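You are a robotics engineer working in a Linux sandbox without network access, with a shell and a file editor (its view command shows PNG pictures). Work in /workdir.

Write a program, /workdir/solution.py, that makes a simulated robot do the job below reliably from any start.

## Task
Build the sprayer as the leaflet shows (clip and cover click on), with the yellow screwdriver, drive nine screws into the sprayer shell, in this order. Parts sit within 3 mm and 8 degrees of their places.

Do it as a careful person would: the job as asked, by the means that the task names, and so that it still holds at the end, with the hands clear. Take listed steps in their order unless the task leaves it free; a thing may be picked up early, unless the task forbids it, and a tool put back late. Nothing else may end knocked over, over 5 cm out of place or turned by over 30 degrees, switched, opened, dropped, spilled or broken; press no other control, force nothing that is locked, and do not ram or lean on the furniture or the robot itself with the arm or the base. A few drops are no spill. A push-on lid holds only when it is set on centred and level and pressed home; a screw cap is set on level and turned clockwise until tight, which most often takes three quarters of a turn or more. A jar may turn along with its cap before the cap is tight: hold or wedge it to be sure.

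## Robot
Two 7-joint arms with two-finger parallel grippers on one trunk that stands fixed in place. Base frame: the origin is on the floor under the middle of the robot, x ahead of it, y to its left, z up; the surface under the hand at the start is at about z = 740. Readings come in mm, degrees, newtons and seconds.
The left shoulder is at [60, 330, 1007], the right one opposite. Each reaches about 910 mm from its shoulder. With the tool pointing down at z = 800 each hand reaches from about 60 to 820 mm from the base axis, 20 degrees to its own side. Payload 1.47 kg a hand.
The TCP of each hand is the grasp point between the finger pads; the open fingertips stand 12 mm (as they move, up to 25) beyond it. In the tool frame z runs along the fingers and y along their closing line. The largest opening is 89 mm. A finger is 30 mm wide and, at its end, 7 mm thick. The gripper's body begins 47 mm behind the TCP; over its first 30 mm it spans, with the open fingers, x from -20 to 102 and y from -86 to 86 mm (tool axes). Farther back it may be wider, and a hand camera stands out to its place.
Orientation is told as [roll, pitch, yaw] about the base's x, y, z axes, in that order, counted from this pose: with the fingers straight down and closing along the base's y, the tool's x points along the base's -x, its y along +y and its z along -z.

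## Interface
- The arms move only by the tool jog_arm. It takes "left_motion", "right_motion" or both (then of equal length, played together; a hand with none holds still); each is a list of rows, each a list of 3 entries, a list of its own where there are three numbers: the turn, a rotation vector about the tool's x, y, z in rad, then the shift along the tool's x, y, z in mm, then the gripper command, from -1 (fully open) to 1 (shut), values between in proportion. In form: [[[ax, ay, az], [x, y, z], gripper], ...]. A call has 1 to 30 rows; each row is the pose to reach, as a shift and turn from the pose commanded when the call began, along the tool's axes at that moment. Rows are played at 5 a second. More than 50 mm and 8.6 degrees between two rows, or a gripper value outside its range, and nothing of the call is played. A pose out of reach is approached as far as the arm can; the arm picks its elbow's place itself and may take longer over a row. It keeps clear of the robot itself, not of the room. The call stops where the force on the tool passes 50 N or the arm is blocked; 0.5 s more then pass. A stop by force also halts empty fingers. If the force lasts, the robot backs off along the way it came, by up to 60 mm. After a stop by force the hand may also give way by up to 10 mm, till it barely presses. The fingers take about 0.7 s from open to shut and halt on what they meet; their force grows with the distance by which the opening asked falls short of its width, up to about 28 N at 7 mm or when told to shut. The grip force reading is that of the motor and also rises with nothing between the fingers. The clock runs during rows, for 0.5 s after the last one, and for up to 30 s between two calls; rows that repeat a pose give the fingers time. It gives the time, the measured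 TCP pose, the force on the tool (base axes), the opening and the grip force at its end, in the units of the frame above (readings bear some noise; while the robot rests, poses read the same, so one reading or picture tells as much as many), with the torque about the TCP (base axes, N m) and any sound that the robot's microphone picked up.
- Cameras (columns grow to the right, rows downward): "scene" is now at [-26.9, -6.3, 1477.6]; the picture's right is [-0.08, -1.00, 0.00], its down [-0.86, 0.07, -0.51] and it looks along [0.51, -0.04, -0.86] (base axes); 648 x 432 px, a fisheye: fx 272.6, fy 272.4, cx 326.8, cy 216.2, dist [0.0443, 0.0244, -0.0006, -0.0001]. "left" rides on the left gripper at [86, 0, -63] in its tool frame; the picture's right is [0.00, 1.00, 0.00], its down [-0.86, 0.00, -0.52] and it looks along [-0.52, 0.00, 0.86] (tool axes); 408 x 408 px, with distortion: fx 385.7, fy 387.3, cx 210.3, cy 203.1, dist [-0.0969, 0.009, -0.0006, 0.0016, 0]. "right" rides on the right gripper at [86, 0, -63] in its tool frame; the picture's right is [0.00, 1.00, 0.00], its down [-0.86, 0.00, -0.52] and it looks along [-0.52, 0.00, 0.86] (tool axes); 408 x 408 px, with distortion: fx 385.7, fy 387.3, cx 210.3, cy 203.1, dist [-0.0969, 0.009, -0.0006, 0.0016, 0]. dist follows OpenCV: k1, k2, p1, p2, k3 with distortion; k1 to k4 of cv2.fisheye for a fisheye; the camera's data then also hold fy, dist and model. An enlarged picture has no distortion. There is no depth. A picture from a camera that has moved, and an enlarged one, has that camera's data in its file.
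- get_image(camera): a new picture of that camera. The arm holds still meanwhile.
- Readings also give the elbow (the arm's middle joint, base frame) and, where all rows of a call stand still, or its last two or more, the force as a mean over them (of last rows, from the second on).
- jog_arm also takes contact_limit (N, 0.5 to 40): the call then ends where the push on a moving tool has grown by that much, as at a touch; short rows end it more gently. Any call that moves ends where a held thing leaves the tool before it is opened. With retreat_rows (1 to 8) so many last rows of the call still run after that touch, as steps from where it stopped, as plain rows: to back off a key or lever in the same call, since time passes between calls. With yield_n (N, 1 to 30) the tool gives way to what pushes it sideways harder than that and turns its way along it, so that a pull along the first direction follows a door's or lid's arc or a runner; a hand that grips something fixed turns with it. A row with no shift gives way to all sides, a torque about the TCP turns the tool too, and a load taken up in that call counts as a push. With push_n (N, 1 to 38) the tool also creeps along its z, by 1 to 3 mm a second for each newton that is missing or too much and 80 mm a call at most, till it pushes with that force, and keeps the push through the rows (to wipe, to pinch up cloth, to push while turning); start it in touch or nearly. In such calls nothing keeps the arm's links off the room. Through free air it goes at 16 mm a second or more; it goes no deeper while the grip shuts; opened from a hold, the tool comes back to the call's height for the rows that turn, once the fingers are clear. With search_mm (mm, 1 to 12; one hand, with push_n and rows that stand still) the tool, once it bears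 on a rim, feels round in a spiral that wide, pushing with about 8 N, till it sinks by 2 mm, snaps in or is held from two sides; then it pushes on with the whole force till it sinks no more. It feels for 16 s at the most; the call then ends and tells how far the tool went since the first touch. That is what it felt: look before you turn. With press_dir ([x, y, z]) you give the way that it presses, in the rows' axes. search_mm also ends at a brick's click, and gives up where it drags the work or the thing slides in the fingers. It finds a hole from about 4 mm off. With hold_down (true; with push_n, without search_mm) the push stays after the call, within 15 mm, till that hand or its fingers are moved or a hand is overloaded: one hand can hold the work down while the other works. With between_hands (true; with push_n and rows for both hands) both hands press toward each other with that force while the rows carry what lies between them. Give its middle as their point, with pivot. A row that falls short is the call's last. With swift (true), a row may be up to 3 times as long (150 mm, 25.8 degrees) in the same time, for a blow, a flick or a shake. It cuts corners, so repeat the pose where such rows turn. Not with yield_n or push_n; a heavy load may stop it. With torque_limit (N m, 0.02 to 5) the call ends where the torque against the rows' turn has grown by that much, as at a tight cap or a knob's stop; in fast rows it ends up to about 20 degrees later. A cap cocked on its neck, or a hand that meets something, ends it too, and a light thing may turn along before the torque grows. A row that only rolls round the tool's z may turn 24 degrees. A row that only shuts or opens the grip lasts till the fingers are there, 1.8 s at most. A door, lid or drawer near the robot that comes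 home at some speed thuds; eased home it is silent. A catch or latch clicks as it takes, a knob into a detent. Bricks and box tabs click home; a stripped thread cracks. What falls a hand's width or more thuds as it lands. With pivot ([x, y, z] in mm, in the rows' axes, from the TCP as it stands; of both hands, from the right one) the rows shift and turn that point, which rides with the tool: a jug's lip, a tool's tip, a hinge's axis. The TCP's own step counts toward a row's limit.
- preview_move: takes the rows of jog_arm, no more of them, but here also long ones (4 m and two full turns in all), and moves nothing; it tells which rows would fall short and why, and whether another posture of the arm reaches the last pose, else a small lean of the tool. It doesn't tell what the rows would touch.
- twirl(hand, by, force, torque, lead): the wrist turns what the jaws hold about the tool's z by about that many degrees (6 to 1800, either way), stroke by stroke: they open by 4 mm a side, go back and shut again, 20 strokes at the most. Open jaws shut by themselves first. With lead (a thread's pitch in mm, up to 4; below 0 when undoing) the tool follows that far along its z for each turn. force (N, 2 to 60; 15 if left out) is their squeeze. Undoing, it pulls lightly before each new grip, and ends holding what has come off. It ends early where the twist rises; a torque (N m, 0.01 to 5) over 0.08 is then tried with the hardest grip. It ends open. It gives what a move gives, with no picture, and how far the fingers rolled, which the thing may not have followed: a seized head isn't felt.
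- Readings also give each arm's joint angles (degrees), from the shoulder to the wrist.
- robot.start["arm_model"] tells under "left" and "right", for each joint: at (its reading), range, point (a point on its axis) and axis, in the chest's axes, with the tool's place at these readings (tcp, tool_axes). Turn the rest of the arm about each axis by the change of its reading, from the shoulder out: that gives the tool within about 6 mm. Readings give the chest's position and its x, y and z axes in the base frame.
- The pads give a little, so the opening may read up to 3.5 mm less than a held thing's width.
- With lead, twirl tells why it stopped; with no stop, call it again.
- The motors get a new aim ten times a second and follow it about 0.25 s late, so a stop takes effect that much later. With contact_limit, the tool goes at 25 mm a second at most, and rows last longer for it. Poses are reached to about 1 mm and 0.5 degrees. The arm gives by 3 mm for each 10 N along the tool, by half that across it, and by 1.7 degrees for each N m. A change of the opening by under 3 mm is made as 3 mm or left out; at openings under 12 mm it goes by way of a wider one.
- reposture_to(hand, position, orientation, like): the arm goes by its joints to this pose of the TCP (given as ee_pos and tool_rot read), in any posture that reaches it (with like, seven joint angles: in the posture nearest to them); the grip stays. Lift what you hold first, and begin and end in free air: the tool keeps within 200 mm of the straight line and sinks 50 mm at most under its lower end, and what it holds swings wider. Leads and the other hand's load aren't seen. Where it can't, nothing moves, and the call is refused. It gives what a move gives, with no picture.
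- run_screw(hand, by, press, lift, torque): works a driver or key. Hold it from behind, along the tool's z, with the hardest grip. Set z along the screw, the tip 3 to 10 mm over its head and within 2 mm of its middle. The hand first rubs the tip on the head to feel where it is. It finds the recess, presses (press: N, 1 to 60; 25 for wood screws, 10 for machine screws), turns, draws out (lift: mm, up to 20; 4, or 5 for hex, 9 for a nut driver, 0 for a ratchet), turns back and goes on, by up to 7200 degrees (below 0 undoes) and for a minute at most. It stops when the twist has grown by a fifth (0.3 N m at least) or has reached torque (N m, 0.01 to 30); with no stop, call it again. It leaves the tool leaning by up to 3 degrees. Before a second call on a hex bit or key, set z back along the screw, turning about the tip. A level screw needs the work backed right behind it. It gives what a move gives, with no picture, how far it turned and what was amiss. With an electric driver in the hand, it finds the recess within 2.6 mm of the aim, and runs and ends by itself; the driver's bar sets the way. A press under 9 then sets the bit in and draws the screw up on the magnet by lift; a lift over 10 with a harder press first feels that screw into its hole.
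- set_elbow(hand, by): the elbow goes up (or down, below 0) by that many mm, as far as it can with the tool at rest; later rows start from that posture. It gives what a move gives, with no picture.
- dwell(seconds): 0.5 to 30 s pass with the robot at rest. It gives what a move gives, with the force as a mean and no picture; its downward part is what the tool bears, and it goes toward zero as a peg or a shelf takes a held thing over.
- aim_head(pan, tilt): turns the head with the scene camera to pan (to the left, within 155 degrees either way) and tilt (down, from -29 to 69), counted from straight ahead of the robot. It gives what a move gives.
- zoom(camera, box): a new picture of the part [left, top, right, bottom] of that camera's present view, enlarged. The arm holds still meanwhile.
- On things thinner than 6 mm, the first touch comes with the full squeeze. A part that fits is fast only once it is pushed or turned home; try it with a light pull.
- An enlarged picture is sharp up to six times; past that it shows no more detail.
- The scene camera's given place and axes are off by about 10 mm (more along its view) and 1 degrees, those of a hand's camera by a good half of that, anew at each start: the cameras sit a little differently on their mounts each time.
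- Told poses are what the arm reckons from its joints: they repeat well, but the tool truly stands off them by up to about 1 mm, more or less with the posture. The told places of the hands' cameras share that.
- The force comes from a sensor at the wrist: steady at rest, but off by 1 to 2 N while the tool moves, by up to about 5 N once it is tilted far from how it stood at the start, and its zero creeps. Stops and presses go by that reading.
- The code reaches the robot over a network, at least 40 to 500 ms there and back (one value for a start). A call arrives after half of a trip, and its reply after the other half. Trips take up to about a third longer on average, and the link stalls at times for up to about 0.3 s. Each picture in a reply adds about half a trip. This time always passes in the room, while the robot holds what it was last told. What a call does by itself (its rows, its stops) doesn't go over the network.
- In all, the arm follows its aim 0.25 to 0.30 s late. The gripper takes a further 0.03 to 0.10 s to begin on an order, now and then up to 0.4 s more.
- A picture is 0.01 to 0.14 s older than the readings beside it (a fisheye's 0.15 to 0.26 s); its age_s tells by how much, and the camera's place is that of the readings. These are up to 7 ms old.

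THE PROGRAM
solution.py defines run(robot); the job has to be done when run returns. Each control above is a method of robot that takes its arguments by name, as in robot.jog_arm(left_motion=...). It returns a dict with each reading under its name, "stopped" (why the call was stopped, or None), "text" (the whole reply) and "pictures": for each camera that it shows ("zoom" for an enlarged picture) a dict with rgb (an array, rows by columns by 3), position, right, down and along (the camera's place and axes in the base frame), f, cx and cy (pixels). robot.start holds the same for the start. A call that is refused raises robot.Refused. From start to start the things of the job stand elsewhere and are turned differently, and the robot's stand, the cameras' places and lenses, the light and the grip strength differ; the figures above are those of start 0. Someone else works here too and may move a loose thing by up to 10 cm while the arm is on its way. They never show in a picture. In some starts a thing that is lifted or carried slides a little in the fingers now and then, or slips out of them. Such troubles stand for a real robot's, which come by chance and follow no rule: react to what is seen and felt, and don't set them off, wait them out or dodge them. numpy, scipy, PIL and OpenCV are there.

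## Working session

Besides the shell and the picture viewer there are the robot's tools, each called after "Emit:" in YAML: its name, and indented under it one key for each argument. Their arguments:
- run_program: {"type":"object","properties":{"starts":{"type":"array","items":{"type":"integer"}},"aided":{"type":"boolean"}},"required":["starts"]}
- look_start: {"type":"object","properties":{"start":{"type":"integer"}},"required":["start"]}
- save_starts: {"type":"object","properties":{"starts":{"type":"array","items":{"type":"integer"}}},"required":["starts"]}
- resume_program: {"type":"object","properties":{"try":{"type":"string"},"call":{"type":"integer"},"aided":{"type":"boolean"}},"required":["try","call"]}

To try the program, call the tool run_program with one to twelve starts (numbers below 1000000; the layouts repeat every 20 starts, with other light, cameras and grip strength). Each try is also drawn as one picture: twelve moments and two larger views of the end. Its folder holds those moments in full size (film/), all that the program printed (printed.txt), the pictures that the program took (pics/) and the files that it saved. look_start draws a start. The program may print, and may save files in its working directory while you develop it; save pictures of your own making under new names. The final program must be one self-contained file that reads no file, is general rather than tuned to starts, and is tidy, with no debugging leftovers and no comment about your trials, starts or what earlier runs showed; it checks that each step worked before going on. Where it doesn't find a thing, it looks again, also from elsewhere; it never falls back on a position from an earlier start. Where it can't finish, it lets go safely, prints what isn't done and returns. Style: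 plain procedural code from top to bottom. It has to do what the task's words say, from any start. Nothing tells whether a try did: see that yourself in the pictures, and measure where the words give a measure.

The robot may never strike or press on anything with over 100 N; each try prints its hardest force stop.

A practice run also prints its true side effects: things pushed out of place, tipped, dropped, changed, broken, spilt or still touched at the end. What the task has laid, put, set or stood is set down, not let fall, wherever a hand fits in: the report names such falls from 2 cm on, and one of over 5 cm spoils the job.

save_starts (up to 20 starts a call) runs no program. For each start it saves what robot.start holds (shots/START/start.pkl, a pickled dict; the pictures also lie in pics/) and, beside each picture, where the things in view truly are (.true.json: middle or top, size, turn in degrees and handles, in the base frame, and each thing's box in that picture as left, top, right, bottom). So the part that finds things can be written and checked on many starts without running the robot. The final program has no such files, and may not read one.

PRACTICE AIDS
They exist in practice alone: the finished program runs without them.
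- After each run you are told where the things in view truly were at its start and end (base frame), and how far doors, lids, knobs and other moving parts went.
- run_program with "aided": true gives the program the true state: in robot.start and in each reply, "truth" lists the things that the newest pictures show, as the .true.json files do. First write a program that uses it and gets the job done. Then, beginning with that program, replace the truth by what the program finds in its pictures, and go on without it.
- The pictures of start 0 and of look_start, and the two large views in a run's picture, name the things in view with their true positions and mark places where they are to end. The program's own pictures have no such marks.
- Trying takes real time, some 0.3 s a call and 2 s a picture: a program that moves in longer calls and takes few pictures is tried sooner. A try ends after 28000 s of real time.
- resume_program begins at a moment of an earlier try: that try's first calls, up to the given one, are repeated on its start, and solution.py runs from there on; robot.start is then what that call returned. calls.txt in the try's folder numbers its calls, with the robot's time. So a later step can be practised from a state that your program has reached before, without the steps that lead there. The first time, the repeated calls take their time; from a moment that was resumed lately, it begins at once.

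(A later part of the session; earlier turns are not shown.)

```bash
cd /workdir && cat src/10_base.py src/12_solids.py src/15_models.py
```

```text
"""Builds the sprayer after its leaflet and drives the nine screws.

Poses are 4 x 4 matrices in the base frame, lengths are in mm and angles in degrees.
"""
import cv2
import numpy as np
from scipy.ndimage import maximum_filter1d
from scipy.optimize import least_squares
from scipy.spatial import ConvexHull, cKDTree
from scipy.spatial.transform import Rotation

HANDS = ("left", "right")
SIDE = {"left": 1, "right": -1}
X, Y, Z = np.eye(3)

state = {}


class Trouble(Exception):
    """A step did not work."""


# ---------------------------------------------------------------- poses

def shift(*xyz):
    pose = np.eye(4)
    pose[:3, 3] = np.ravel(xyz)
    return pose


def turn(axis, degrees=None):
    """A turn about an axis, or by a rotation vector in radians where no angle is given."""
    vector = np.asarray(axis, float)
    if degrees is not None:
        vector = vector / np.linalg.norm(vector) * np.radians(degrees)
    pose = np.eye(4)
    pose[:3, :3] = cv2.Rodrigues(vector)[0]
    return pose


def inverse(pose):
    out = np.eye(4)
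    out[:3, :3] = pose[:3, :3].T
    out[:3, 3] = -pose[:3, :3].T @ pose[:3, 3]
    return out


def apply(pose, points):
    return np.asarray(points, float) @ pose[:3, :3].T + pose[:3, 3]


def rotation_vector(pose):
    return Rotation.from_matrix(pose[:3, :3]).as_rotvec()


def nudge(step):
    """The pose of a small step: a rotation vector, then a shift."""
    return shift(step[3:6]) @ turn(step[:3])


def gap(a, b):
    """Distance and angle between two poses."""
    step = inverse(a) @ b
    return np.linalg.norm(step[:3, 3]), np.degrees(np.linalg.norm(rotation_vector(step)))


def blend(a, b, share):
    """The pose that lies a share of the way from a to b."""
    first = rotation_vector(a)
    return shift((1 - share) * a[:3, 3] + share * b[:3, 3]) @ turn(first) @ turn(share * rotation_vector(turn(-first) @ b))


def heading(vector):
    return np.degrees(np.arctan2(vector[1], vector[0]))


def swing(a, b):
    """The shortest turn that takes direction a to direction b."""
    axis = np.cross(a, b)
    sine = np.linalg.norm(axis)
    return turn(axis / max(sine, 1e-9) * np.arctan2(sine, np.dot(a, b)))


def raised(pose, by):
    return shift(0, 0, by) @ pose


def pointing_down(yaw, tilt=0.0):
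    """A tool orientation; a positive tilt turns the hand's camera towards the vertical."""
    return turn(Z, yaw) @ turn(Y, 180 + tilt)


# ---------------------------------------------------------------- arm kinematics

def forward(hand, joints):
    """Tool places, tool axes, Jacobians and elbow places for rows of joint angles."""
    model = state["arm_model"][hand]
    axes = np.tile(np.eye(3), (len(joints), 1, 1))
    offset = np.zeros((len(joints), 3))
    lines, points = [], []
    for j in range(7):
        axis = np.array(model["axis"][j]) / np.linalg.norm(model["axis"][j])
        point = np.array(model["point"][j])
        lines.append(axes @ axis)
        points.append(axes @ point + offset)
        cross = np.cross(np.eye(3), axis)
        angle = np.radians(joints[:, j] - model["at"][j])[:, None, None]
        axes = axes @ (np.eye(3) + np.sin(angle) * cross + (1 - np.cos(angle)) * (cross @ cross))
        offset = points[-1] - axes @ point
    tcp = axes @ np.array(model["tcp"]) + offset
    lines, points = np.stack(lines, 2), np.stack(points, 2)
    jacobian = np.concatenate([np.cross(lines, tcp[:, :, None] - points, axis=1), 200 * lines], 1)
    return tcp + state["chest"], axes @ np.array(model["tool_axes"]).T, jacobian, points[:, :, 3] + state["chest"]


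def converge(hand, poses, joints, rounds):
    """Moves rows of joint angles towards the poses. The last joint is left to turn without end."""
    low, high = np.array(state["arm_model"][hand]["range"]).T + [[6], [-6]]
    low[3], low[6], high[6] = 38, -np.inf, np.inf
    for _ in range(rounds):
        tcp, axes, jacobian, _ = forward(hand, joints)
        twist = Rotation.from_matrix(poses[:, :3, :3] @ axes.transpose(0, 2, 1)).as_rotvec()
        error = np.hstack([poses[:, :3, 3] - tcp, 200 * twist])
        damped = jacobian @ jacobian.transpose(0, 2, 1) + 50 * np.eye(6)
        step = np.degrees(jacobian.transpose(0, 2, 1) @ np.linalg.solve(damped, error[:, :, None]))[:, :, 0]
        step /= np.maximum(1, np.abs(step).max(1, keepdims=True) / 25)
        joints = np.clip(joints + step, low, high)
    return joints, np.linalg.norm(error, axis=1)


def postures(hand, poses):
    """Elbow-up joint angles for each pose, and how easy it is (below 0: out of reach)."""
    poses = np.array(poses).reshape(-1, 4, 4)
    wrist = poses[:, :3, 3] - 250 * poses[:, :3, 2] - state["arm_model"][hand]["point"][0]
    joints = np.tile([0.0, 25, 0, 95, 0, 60, 0], (len(poses), 1))
    joints[:, 0] = state["arm_model"][hand]["axis"][0][2] * heading(wrist.T)
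    _, axes, jacobian, _ = forward(hand, joints)
    across = np.cross(axes[:, :, 1], poses[:, :3, 1])
    joints[:, 6] = np.degrees(np.arctan2((across * jacobian[:, 3:, 6]).sum(1) / 200,
                                         (axes[:, :, 1] * poses[:, :3, 1]).sum(1)))
    joints, error = converge(hand, poses, joints, 14)
    joints[:, 6] = (joints[:, 6] + 180) % 360 - 180
    ease = np.min([(joints[:, 3] - 40) / 25, (165 - joints[:, 3]) / 20, (168 - np.abs(joints[:, 6])) / 20,
                   (joints[:, 5] - 15) / 20, (165 - joints[:, 5]) / 20, (110 - np.abs(joints[:, 4])) / 40,
                   np.ones(len(poses))], axis=0)
    return joints, np.where(error < 1, ease, -9)


# ---------------------------------------------------------------- moving the hands

def call(control, **arguments):
    reply = getattr(state["robot"], control)(**arguments)
    COUNT[0] += 1
    if "t" in reply:
        state["reply"] = reply
        state["heard"] += str(reply.get("heard", ""))
        if reply["stopped"] and "as much as was asked" not in reply["stopped"] or "heard" in reply: say("      >", str(reply["stopped"])[:150], "HEARD", reply.get("heard"))
        extra = {k for k in reply if not k.startswith("stopped") and "mean force" not in k and "joints allow" not in k and k != "heard"} - KEYS
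        if extra and KEYS: say("   NEW KEYS", [(k, reply[k]) for k in extra])
        KEYS.update(extra)
    return reply


def reading(hand, name):
    return np.array(state["reply"][f"{hand}_{name}"], float)


def tool(hand):
    """The measured pose of a hand."""
    roll, pitch, yaw = reading(hand, "tool_rot")
    return shift(reading(hand, "ee_pos") + state[hand]["offset"]) @ turn(Z, yaw) @ turn(Y, pitch) @ turn(X, roll) @ turn(Y, 180)


def rows_of(hand, poses):
    steps = [inverse(state[hand]["aim"]) @ pose for pose in poses]
    return {f"{hand}_motion": [[rotation_vector(step).tolist(), step[:3, 3].tolist(), state[hand]["grip"]] for step in steps]}


def play(hand, poses, **options):
    """Plays the poses as rows and keeps track of the commanded pose. Returns why it stopped, or None."""
    arm = state[hand]
    for first in range(0, len(poses), 20):
        way = [arm["aim"], *poses[first:first + 20]]
        stop = call("jog_arm", **rows_of(hand, way[1:]), **options)["stopped"]
        distance, angle = gap(way[-1], tool(hand))
        if "push_n" in options:
            arm["aim"] = tool(hand)
        elif stop:
            arm["aim"] = blend(nearest_on_way(way, tool(hand)), tool(hand), 0)
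        elif options or max(gap(way[0], way[-1])) < 0.01:
            arm["aim"] = blend(way[-1], tool(hand), 0)
        elif distance > 6 or angle > 3:
            say("short", distance, angle, first, len(poses))
            arm["aim"], stop = tool(hand), "fell short"
        else:
            arm["aim"] = blend(way[-1], tool(hand), np.interp(distance, [1, 2.5], [0.25, 0.9]))
        if stop:
            return stop
    return None


def nearest_on_way(way, pose):
    fine = [p for a, b in zip(way, way[1:]) for p in between(a, b, 0.25, 0.25)]
    return min(fine, key=lambda p: np.linalg.norm(p[:3, 3] - pose[:3, 3]) + np.abs(p - pose)[:3, :3].sum() * 20)


def between(a, b, step=45.0, angle=8.0, extra_twist=0.0):
    """Poses on the straight way from a to b, ending with b."""
    lean = swing(a[:3, 2], b[:3, 2])
    twist = heading((inverse(lean @ a) @ b)[:3, 0]) + extra_twist
    lean, way = rotation_vector(lean), b[:3, 3] - a[:3, 3]
    degrees = np.hypot(np.degrees(np.linalg.norm(lean)), twist)
    count = int(np.ceil(max(np.linalg.norm(way) / step, degrees / angle, 1)))
    poses = []
    for part in np.arange(1, count + 1) / count:
        pose = turn(lean * part) @ a @ turn(Z, twist * part)
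        pose[:3, 3] = a[:3, 3] + way * part
        poses.append(pose)
    return poses


def through(poses, step=45.0):
    return [pose for a, b in zip(poses, poses[1:]) for pose in between(a, b, step)]


def move(hand, goal, step=45.0, **options):
    return play(hand, between(state[hand]["aim"], goal, step), **options)


def home_in(hand, goal):
    """A short move that is repeated while the arm stands well off its goal."""
    for _ in range(3):
        if move(hand, goal):
            raise Trouble(f"the {hand} hand was stopped on its way")
        say("    home", goal[:3, 3] - tool(hand)[:3, 3], gap(goal, tool(hand))[1])
        if gap(goal, tool(hand))[0] < 1.3:
            return


def set_opening(hand, width):
    """Opens or shuts the fingers and returns the opening that they reach."""
    grip = float(np.clip(1 - width / 44.4, -1, 1))
    if grip != state[hand]["grip"]:
        state[hand]["grip"] = grip
        play(hand, [state[hand]["aim"]])
    return float(reading(hand, "gripper_width"))


def follow(hand, poses):
    """The joint angles that the arm would end with after the poses, or None where it would get stuck."""
    joints = reading(hand, "joint angles")[None]
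    for pose in poses:
        joints, error = converge(hand, pose[None], joints, 3)
        if error[0] > 8 or abs(joints[0, 6]) > 178:
            return None
    return joints[0]


def way_to(hand, goal):
    """Rows that take the hand to the goal, no higher than what stands between requires; None where the arm could not follow."""
    start, wanted = state[hand]["aim"], postures(hand, goal)[0][0]
    for extra in (0, 360, -360):
        line = [start] + between(start, goal, 8 if state[hand]["load"] else 11, 1.95, extra)
        lifts = maximum_filter1d(np.maximum(0, 10 - room_for(hand, line)), 15)
        knots = [raised(line[k], lifts[k]) for k in [*range(0, len(line) - 1, 4), -1]]
        way = through([start] * int(lifts[0] > 0) + knots + [goal] * int(lifts[-1] > 0))
        end = follow(hand, way)
        if end is not None and abs(end[6] - wanted[6]) < 120:
            return way
    return None


def clear_way_to(hand, goal):
    """Such rows, if the robot's own preview finds that they keep clear of the other arm too."""
    way = way_to(hand, goal)
    if way is not None and "fall short" not in call("preview_move", **rows_of(hand, way[::-(len(way) // 30 + 1)][::-1]))["text"]:
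        return way
    return None


def reposture(hand, pose):
    """Takes the arm by its joints to a pose in free air, with the elbow up. Returns whether it went."""
    say("reposture", hand, reading(hand, "joint angles"), postures(hand, pose)[0][0], pose[:3, 3])
    angles = Rotation.from_matrix((pose @ turn(Y, 180))[:3, :3]).as_euler("xyz", degrees=True)
    try:
        call("reposture_to", hand=hand, position=(pose[:3, 3] - state[hand]["offset"]).tolist(), orientation=angles.tolist(),
             like=postures(hand, pose)[0][0].tolist())
    except state["robot"].Refused:
        say("  refused")
        return False
    say("   ->", reading(hand, "joint angles"), gap(pose, tool(hand)))
    state[hand]["aim"] = pose if max(gap(pose, tool(hand))) < 3 else tool(hand)
    return True


def rise(hand, room):
    """Goes straight up until the hand has so much room below it."""
    for by in range(0, 200, 20):
        if room_for(hand, [raised(state[hand]["aim"], by)])[0] > room:
            break
    if by:
        move(hand, raised(state[hand]["aim"], by))


def travel(hand, goal):
    """Takes the hand to the goal, directly or else by way of a fresh posture."""
    if max(gap(state[hand]["aim"], goal)) < 1.5:
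        return
    twisted = int(abs(reading(hand, "joint angles")[2]) > 45 and not state[hand]["load"])
    for detour in ("none", "on the spot", (450, 260, 940), (500, 330, 960), (330, 380, 1020))[twisted:]:
        if detour == "on the spot":
            rise(hand, 70)
            reposture(hand, state[hand]["aim"])
        elif detour != "none":
            say("via", detour, bool(state[hand]["load"]))
            back, turned = (shift(np.multiply(detour, [1, SIDE[hand], 1]) - pose[:3, 3]) @ pose for pose in (state[hand]["aim"], goal))
            rise(hand, 70)
            move(hand, back)
            reposture(hand, turned)
        way = way_to(hand, goal)
        stop = "fell short" if way is None else play(hand, way)
        if stop is None:
            return
        if stop != "fell short":
            raise Trouble(f"the {hand} hand was stopped on its way: {stop}")
    raise Trouble(f"the {hand} arm cannot get there")


def parking(hand):
    return shift(300, 500 * SIDE[hand], 1050) @ pointing_down(90 * SIDE[hand])


def park(hand):
    travel(hand, parking(hand))


def other(hand):
    return HANDS[hand == "left"]


# ---------------------------------------------------------------- cameras

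def told_pose(picture):
    left, _, right = np.linalg.svd(np.array([picture["right"], picture["down"], picture["along"]]).T)
    pose = shift(picture["position"])
    pose[:3, :3] = left @ right
    return pose


def camera_pose(camera):
    if camera == "scene":
        return state["scene"]["told"] @ state["scene"]["error"]
    return tool(camera) @ state[camera]["mount"] @ state[camera]["error"]


def pixel_in_frame(camera, point):
    """Where a point lies in a camera's plain picture, and the pixels per mm there."""
    lens = state[camera]["lens"]
    local = apply(inverse(camera_pose(camera)), point)
    radius = np.hypot(*local[:2]) / max(local[2], 1e-6)
    if lens["model"] == "fisheye":
        angle = np.arctan(radius)
        bent = angle * (1 + lens["dist"][0] * angle ** 2 + lens["dist"][1] * angle ** 4)
    else:
        bent = radius * (1 + lens["dist"][0] * min(radius, 1) ** 2)
    pixel = [lens["cx"], lens["cy"]] + lens["f"] * bent * local[:2] / max(np.hypot(*local[:2]), 1e-6)
    return pixel, lens["f"] / np.linalg.norm(local)


def look(camera, point, field):
    """An enlarged picture about a point, some field mm wide."""
    pixel, scale = pixel_in_frame(camera, point)
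    size = np.array(state[camera]["lens"]["rgb"].shape[1::-1])
    half = min(scale * field, size[1]) / 2
    middle = np.clip(pixel, half, size - half)
    picture = call("zoom", camera=camera, box=[*(middle - half).tolist(), *(middle + half).tolist()])["pictures"]["zoom"]
    told = shift(state[camera]["offset"]) @ told_pose(picture)
    rgb = np.clip(np.asarray(picture["rgb"]) * state[camera]["gains"], 0, 255).astype(np.uint8)
< truncated lines 379-385 >
...pose"]), points)
    return view["middle"] + view["f"] * local[..., :2] / local[..., 2:]


def in_sight(view, points):
    pixels = project(view, points)
    return (apply(inverse(view["pose"]), points)[..., 2] > 50) & ((pixels > 0) & (pixels < view["rgb"].shape[1::-1])).all(-1)


def on_level(view, pixels, height):
    """The points at a given height that are seen at the pixels."""
    flat = (np.asarray(pixels, float) - view["middle"]) / view["f"]
    rays = np.concatenate([flat, np.ones_like(flat[..., :1])], -1) @ view["pose"][:3, :3].T
    eye = view["pose"][:3, 3]
    return eye + rays * (height - eye[2]) / rays[..., 2:]


def scale_at(view, point):
    return view["f"] / apply(inverse(view["pose"]), point)[2]


def viewpoint(hand, point, distance, yaw, tilt):
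    """The tool pose that puts the point in the middle of the hand's picture."""
    return shift(point) @ pointing_down(yaw, tilt) @ shift(
        -apply(state[hand]["mount"], [0, 0, distance]))


def begin(robot):
    start = robot.start
    state.clear()
    state.update(robot=robot, reply=start, arm_model=start["arm_model"], chest=np.array(start["chest position"]),
                 things={}, done=[], grasps={}, lost={}, blocked=[], heard="", cradled=set(CRADLES),
                 tall=np.full((450, 800), TABLE, np.float32))
    for camera in ("scene",) + HANDS:
        state[camera] = {"lens": start["pictures"][camera], "error": np.eye(4), "offset": np.zeros(3), "gains": np.ones(3)}
    for hand in HANDS:
        state[hand].update(mount=inverse(tool(hand)) @ told_pose(start["pictures"][hand]), aim=tool(hand), grip=-1.0, load=None)
        park(hand)
    call("aim_head", pan=0, tilt=55)
    state["scene"]["told"] = told_pose(call("get_image", camera="scene")["pictures"]["scene"])


# ---------------------------------------------------------------- convex solids

def solid(colour, corners):
    """A convex piece: its corners, its planes, and points along its edges with the two faces that meet there."""
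    corners = np.array(corners, float)
    hull = ConvexHull(corners)
    rim = []
    for face, (ends, neighbours) in enumerate(zip(hull.simplices, hull.neighbors)):
        for k, neighbour in enumerate(neighbours):
            first, second = hull.equations[[face, neighbour], :3]
            if face < neighbour and first @ second < 0.9999:
                a, b = corners[np.delete(ends, k)]
                length = np.linalg.norm(b - a)
                count = int(round(length / 1.5))
                rim += [[a + (b - a) * (j + 0.5) / count, (b - a) / length, first, second] for j in range(count)]
    return {"colour": colour, "corners": corners[hull.vertices], "rim": np.array(rim).reshape(-1, 4, 3),
            "planes": np.unique(hull.equations.round(4), axis=0)}


def block(colour, xs, ys, zs, bevel=0.0):
    signs = np.array([[a, b, c] for a in (-1, 1) for b in (-1, 1) for c in (-1, 1)])
    low, high = np.sort([xs, ys, zs]).T
    return solid(colour, np.vstack([(low + high) / 2 + signs * ((high - low) / 2 - bevel * (1 - axis)) for axis in np.eye(3)]))


def lathe(colour, profile, pose=np.eye(4)):
    """A round piece about the x axis, from pairs of place and radius."""
    angles = np.linspace(0, 2 * np.pi, 32 if max(r for _, r in profile) > 5 else 12, endpoint=False)
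    return solid(colour, apply(pose, [[x, r * np.cos(a), r * np.sin(a)] for x, r in profile for a in angles]))


def arch(colour, xs, middle, half_width, floor, height):
    """A vault along x with full shoulders."""
    angles = np.linspace(0.01, np.pi - 0.01, 21)
    across, up = np.sign(np.cos(angles)) * np.abs(np.cos(angles)) ** 0.6, np.sin(angles) ** 0.6
    return solid(colour, [[x, middle + half_width * a, floor + height * b] for x in xs for a, b in [(1, 0), (-1, 0), *zip(across, up)]])


def ribs(rows, pose, floor, colour="light"):
    """Blocks on a floor, from rows of x from, x to, y from, y to, top."""
    return [solid(colour, apply(pose, [[x, y, z] for x in row[:2] for y in row[2:4] for z in (floor, row[4])])) for row in rows]


def posts(x, inner, outer, top):
    """Rows for the four posts of a cradle."""
    return [(a * x - 1.5, a * x + 1.5, b * inner, b * outer, top) for a in (-1, 1) for b in (-1, 1)]


def corners_of(pieces):
    return np.vstack([piece["corners"] for piece in pieces])


def cast(bodies, eye, rays):
    """Where rays from the eye first meet one of the (pieces, pose) bodies: multiple of the ray, colour, normal.

    Only the first body keeps its colours.
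    """
    depth, colour, normal = np.full(len(rays), np.inf), np.full(len(rays), "", "U8"), np.zeros((len(rays), 3))
    for index, (pieces, pose) in enumerate(bodies):
        origin, local = apply(inverse(pose), eye), rays @ pose[:3, :3]
        for piece in pieces:
            planes = piece["planes"]
            facing = local @ planes[:, :3].T + 1e-12
            reach = -(planes[:, :3] @ origin + planes[:, 3]) / facing
            entry = np.where(facing < 0, reach, -np.inf)
            near = entry.max(1)
            hit = (near < np.where(facing > 0, reach, np.inf).min(1)) & (near < depth) & (near > 0)
            depth[hit], colour[hit] = near[hit], "other" if index else piece["colour"]
            normal[hit] = planes[entry[hit].argmax(1), :3] @ pose[:3, :3].T
    return depth, colour, normal


# ---------------------------------------------------------------- the sprayer
# Each part's axes are those of the shell once it is in: x towards the tip, y away from the grip, z up.

TABLE = 740.0
SHELL_MIDDLE = 31.65
NOSE = 91.0
BOSSES = np.array([[-100, 81.5, 17.4], [-100, 38.5, 17.4], [-12, 79.5, 20.4], [98, 80.5, 17.6], [98, 39.5, 17.6],
                   [-83, 20, 16.2], [-9, 20, 16.2], [-83, -81, 16.2], [-13, -81, 16.2]])
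BOSS_GROUPS = [[0, 1, 5], [2, 6], [3, 4], [7, 8]]

ACROSS = turn(Z, 90)
SHAPES = {
    "motor": [lathe("black", [(-15.5, 11.4), (-14.9, 12), (-8.9, 12)]), lathe("steel", [(-8.9, 12), (14.1, 12), (15, 11.1)]),
              lathe("brass", [(16, 2.8), (17, 2.8)]), lathe("brass", [(17, 1), (20.2, 1)])],
    "head": [block("black", (-14, 7), (-13, 13), (-13, 13), 1.5), block("light", (7, 14), (-13, 13), (-13, 13), 1.4),
             solid("light", [[x, y, z] for x, y in ((-3.4, 6.4), (-3.4, -6.4), (4, 0)) for z in (12, 13.1)]),
             block("light", (-10.2, -3.4), (-2.2, 2.2), (12, 13.1))],
    "clip": [block("orange", (-6, 6), (-16, 16), (6, 8.5), 0.6)]
            + [solid("orange", [[x, side * y, z] for x in (-6, 6) for y, z in ((12.6, 6), (15.8, 6), (15.8, -8.4), (13.6, -8.4), (12.6, -7))])
               for side in (-1, 1)],
    "filter": [lathe("yellow", [(-15, 9.3), (-14.3, 9.9), (14.3, 9.9), (15, 9.3)]), lathe("light", [(-18, 2), (18, 2)])],
    "green": [block("green", (-17, 17), (-0.8, 0.8), (-15, 15)), block("light", (4, 10), (-5, -0.8), (-11, -4), 0.3),
              block("black", (-8, 2), (-2.5, -0.8), (-9, -1))]
             + [block("brass", (x - 1.5, x + 1.5), (-0.9, -0.7), (8, 13)) for x in np.linspace(-12.5, 12.5, 6)],
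    "jet": [lathe("brass", [(-11, 6.2), (-10.2, 7), (10.2, 7), (11, 6.2)]), lathe("brass", [(11, 3.1), (30.3, 3.1), (33, 1.8)])],
    "lamp": [block("blue", (-0.8, 0.8), (-16, 16), (1.5, 13))]
            + [block("blue", (-0.8, 0.8), (4.4 * side, 16 * side), (-13, 1.5)) for side in (-1, 1)]
            + [block("light", (0.8, 1.8), (y * side - 2, y * side + 2), (z - 2, z + 2))
               for y, z in ((4, 8), (9.5, 2), (8.5, -6)) for side in (-1, 1)],
    "black": [block("black", (-8, 8), (-2.25, 2.25), (-14, 13.7), 0.6), block("light", (-2.8, 2.8), (-2.5, 2.5), (-2.2, 14))],
    "red": [block("red", (-8, 8), (-2.25, 2.25), (-14, 13.7), 0.6), block("light", (-2.8, 2.8), (-2.5, 2.5), (-2.2, 14))],
    "cell": [lathe("purple", [(-32.3, 8), (-31.3, 9), (22.7, 9)], ACROSS), lathe("light", [(22.7, 9), (31.3, 9), (32.3, 8)], ACROSS)],
    "switch": [block("teal", (-10, 10), (-3.2, 3.2), (-10.5, 8.8), 0.4), block("light", (-3, 3), (-1.6, 1.6), (8.8, 10.6), 0.3)],
    "driver": [lathe("yellow", [(-91, 14), (-88, 17), (-77, 17)]), lathe("black", [(-77, 17), (-9, 17)]),
               lathe("yellow", [(-9, 17), (41, 17), (55, 8)]), lathe("light", [(55, 5.5), (60, 5.5), (65, 2)]),
               lathe("light", [(65, 1.9), (91, 1.9)])],
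    "holder": [lathe("black", [(-35, 34), (-29, 34)], turn(Y, -90)), lathe("black", [(-29, 22), (35, 22)], turn(Y, -90))],
    "cover": [arch("light", (-111, -94), 60, 30, -13.5, 24), arch("light", (-94, 2), 60, 32.5, -13.5, 27),
              arch("light", (2, 111), 60, 30, -13.5, 24), block("light", (-92, -56), (-80, 32), (-13.5, 6.5)),
              block("light", (-17, -2), (-80, 32), (-13.5, 6.5)), block("light", (-56, -17), (12, 32), (-13.5, 6.5)),
              solid("light", [[-47 + side * x, y, z] for side in (-1, 1) for z in (-13.5, 6.5)
                              for x, y in ((45, -72), (45, -80), (43.5, -86), (39, -90.5), (33, -92))])],
}
WELLS = np.column_stack([BOSSES[:, :2], [7.5, 7.5, 10.5, 7.5, 7.5, 6.5, 6.5, 6.5, 6.5]])

# The cover has next to no play towards the shell's nose piece, so it is set on a little to the rear.
COVER_LEAD_IN = (-0.6, 0, 0)
WELL_DEPTH = 8.0
WELL_ORDER = [6, 8, 7, 5, 1, 0, 2, 3, 4]
PRESS_POINTS = {"clip": [(0, 0, 8.5)] * 3, "cover": [(-20, 60, 13.5), (-40, 24, 6.5), (20, 60, 10.5)]}

# Where each part sits in the shell, in the order of the leaflet, and where it waits on the parts board.
SEATS = {"motor": (-76.5, 60, 7), "head": (-41.1, 60, 7), "clip": (-76.5, 60, 12.5), "filter": (38.9, 60, 7),
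         "green": (-2.2, 60, 5.7), "jet": (72.9, 60, 7), "lamp": (90.4, 60, 9.5), "black": (-75.2, -65.8, 5.4),
         "red": (-75.2, 5.9, 5.4), "cell": (-75.2, -30, 8.8), "switch": (-37.2, 21.4, 8.8), "cover": (0, 0, 19.5)}
UNLATCHED = [name for name in SEATS if name not in ("motor", "clip", "cover")]
CRADLES = {"motor": (-68, 78, 14), "filter": (-68, 11, 12), "green": (68, 78, 17), "jet": (-8, 11, 9), "lamp": (72, 11, 15),
           "red": (-22, -37, 16), "black": (-22, -87, 16), "cell": (-78, -63.5, 11)}

SHAPES["board"] = [block("light", (-110, 110), (-112.5, 112.5), (-6, 0))] + [
    piece for pose, rows in (
        (shift(-68, 78, 0), posts(12.8, 12.2, 14.5, 12)), (shift(0, 78, 0), posts(11.2, 13.2, 15.6, 11)),
        (shift(68, 78, 0), posts(14.2, 1, 3, 11)), (shift(-68, 11, 0), posts(12.3, 10.2, 12.7, 11)),
        (shift(-8, 11, 0), posts(8.3, 7.2, 9.7, 8.5)), (shift(72, 11, 0) @ ACROSS, posts(13.3, 1, 3, 11)),
        (shift(-22, -37, 0), posts(5, 2.6, 4.5, 11)), (shift(-22, -87, 0), posts(5, 2.6, 4.5, 11)),
        (shift(-78, -63.5, 0) @ ACROSS, posts(29.8, 9.2, 11.8, 10.5)), (shift(28, -60, 0), posts(7, 3.3, 5.3, 11)))
    for piece in ribs(rows, pose, 0)]
SHAPES["shell"] = ribs([
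    (-111, 111, 34, 86, -4), (-111, 111, 84, 92.5, 6), (-111, 111, 27, 36, 6), (-111, -106, 29, 91, 6), (106, 111, 29, 91, 6),
    (111, 118, 36, 84, 16), (45, 75, 17, 34, 20), (-93, -2, -91, 30, -4), (-93, -89.5, -91, 30, 6), (-5.5, -2, -91, 30, 6),
    (-93, -2, -91, -87.5, 6), (-60.5, -56.5, -72, 14, 6), (-18, -14, -72, 14, 6), (-58, -16, 12, 16.5, 6), (-58, -16, -74, -70, 6),
    (-43.5, -37, 84, 87, 11), (46.5, 53, 84, 87, 11), (21.5, 28, 33, 36, 11), (-90, -87, -76.5, -70, 11),
    (-49, -42, -88, -85, 11), (-8.5, -5, -32, -25, 11),
    (-94.3, -92, 54, 66, 4), (-61, -55, 54, 66, 4), (-27, -15, 54, 66, 5), (10.5, 24, 54, 66, 5), (54, 62, 54, 66, 4),
    (84, 86.2, 54, 66, 3), (-85, -68, 73, 77, 5), (-85, -68, 43, 47, 5), (87.5, 93.4, 71.9, 78.2, 9), (87.5, 93.4, 41.8, 48.1, 9),
    (-85.5, -65, 1.5, 10.2, 5), (-85.5, -65, -70.2, -61.5, 5), (-49.5, -25, 16, 27, 6)], np.eye(4), -20) + [
    piece for pose, rows in (
        (shift(-76.5, 60, 0), posts(12.8, 12.2, 14.8, 6) + posts(7, 12.9, 17, 9)), (shift(-41.1, 60, 0), posts(11.2, 13.2, 15.8, 3)),
        (shift(38.9, 60, 0), posts(12.3, 10.2, 12.8, 6)), (shift(72.9, 60, 0), posts(8.3, 7.2, 9.8, 7)),
        (shift(-75.2, -30, 0) @ ACROSS, posts(29.8, 9.2, 12, 9)))
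    for piece in ribs(rows, pose, -20)] + [
    lathe("light", [(-20, 2.7), (z + 0.5, 2.7)], shift(x, y, 0) @ turn(Y, -90)) for x, y, z in BOSSES]
STOPS = ribs([(*row, 5.2) for row in (
    (-121, -111.3, 45.2, 74.8), (113.2, 122.8, 45.5, 75), (-69.7, -40.2, 93.1, 102.9), (60.4, 90.1, 92.3, 101.9),
    (82.4, 105, 18.6, 28.9), (-103, -93.5, -64.7, -40.2), (-1.6, 8.5, -64.7, -40.2), (-59.5, -30.1, -102, -92.3))], np.eye(4), -25.5, "black")
SHAPES["nest"] = ribs([(-127.4, 127.8, -107.4, 110, -25.5)], np.eye(4), -SHELL_MIDDLE) + STOPS + ribs(
    [(-84.7, -75.2, 48.3, 71.7, -20.2), (85.3, 94.8, 48.4, 71.9, -20.2), (-84.6, -9.8, -87.7, -76.2, -14.5)], np.eye(4), -25.5, "black")
# The two halves of the housing are recognised by their screw holes.
MARKS = {"shell": BOSSES, "cover": WELLS}
HOLE_RADII = {"shell": 1.0, "cover": 3.2}

# Along which of its axes the fingers may close on a thing, and how wide it is there.
GRIPS = {"motor": [(X, 30.5), (Y, 24)], "head": [(Y, 26), (X, 28), (Z, 26)], "clip": [(X, 12), (Y, 31.6)],
         "filter": [(X, 30), (Y, 19.8)], "green": [(Y, 1.6), (X, 34), (Z, 30)], "jet": [(Y, 14)],
         "lamp": [(X, 1.6), (Y, 32), (Z, 26)], "black": [(Y, 4.5), (X, 16), (Z, 28)], "red": [(Y, 4.5), (X, 16), (Z, 28)],
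         "cell": [(X, 18)], "switch": [(Y, 6.4), (X, 20)], "driver": [(Y, 34)], "cover": [(X, 15)], "shell": [(X, 15)]}
# A circuit board that has fallen flat is pinched by its edges, with the fingertips on the bench; there it counts as this thick.
SLABS = {"green": [block("green", (-17, 17), (-3, 3), (-15, 15))], "lamp": [block("blue", (-3, 3), (-16, 16), (-13, 13))]}
# The big things are taken by a piece near their centre of weight: the grip's front bar, and the driver's waist.
HANDLES = {"cover": ([block("light", (-7.5, 7.5), (-16, 16), (-10, 10))], (-9.5, -20, -3.5)),
           "shell": ([block("light", (-7.5, 7.5), (-16, 16), (-9, 10))], (-9.5, -20, -4)), "driver": ([], (-20, 0, 0))}
FIXTURES = ("shell", "nest", "holder", "driver", "cover")
ROLL_AXES = {"motor": X, "filter": X, "jet": X, "cell": Y, "driver": X}
REVERSIBLE = ("clip", "switch", "filter", "black", "red")

# The ways in which a thing can lie: as in the shell, on an end, on a side, or upside down.
UPRIGHT, OVER = np.eye(4), turn(X, 180)
ON_REAR, ON_FRONT, ON_LEFT, ON_RIGHT = turn(Y, -90), turn(Y, 90), turn(X, -90), turn(X, 90)
LIES = {
    "motor": [UPRIGHT, ON_REAR, ON_FRONT], "filter": [UPRIGHT, ON_REAR], "jet": [UPRIGHT, ON_REAR], "cell": [UPRIGHT],
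    "head": [UPRIGHT, ON_LEFT, ON_RIGHT, OVER, ON_REAR, ON_FRONT], "clip": [UPRIGHT, ON_REAR, OVER, ON_LEFT],
    "green": [UPRIGHT, ON_LEFT, turn(X, 102), turn(Y, -10) @ ON_RIGHT], "lamp": [UPRIGHT, ON_REAR, ON_FRONT],
    "black": [UPRIGHT, ON_LEFT, ON_REAR, OVER], "red": [UPRIGHT, ON_LEFT, ON_REAR, OVER],
    "switch": [UPRIGHT, ON_LEFT, ON_REAR], "driver": [UPRIGHT], "cover": [UPRIGHT], "shell": [], "holder": [UPRIGHT],
}
```

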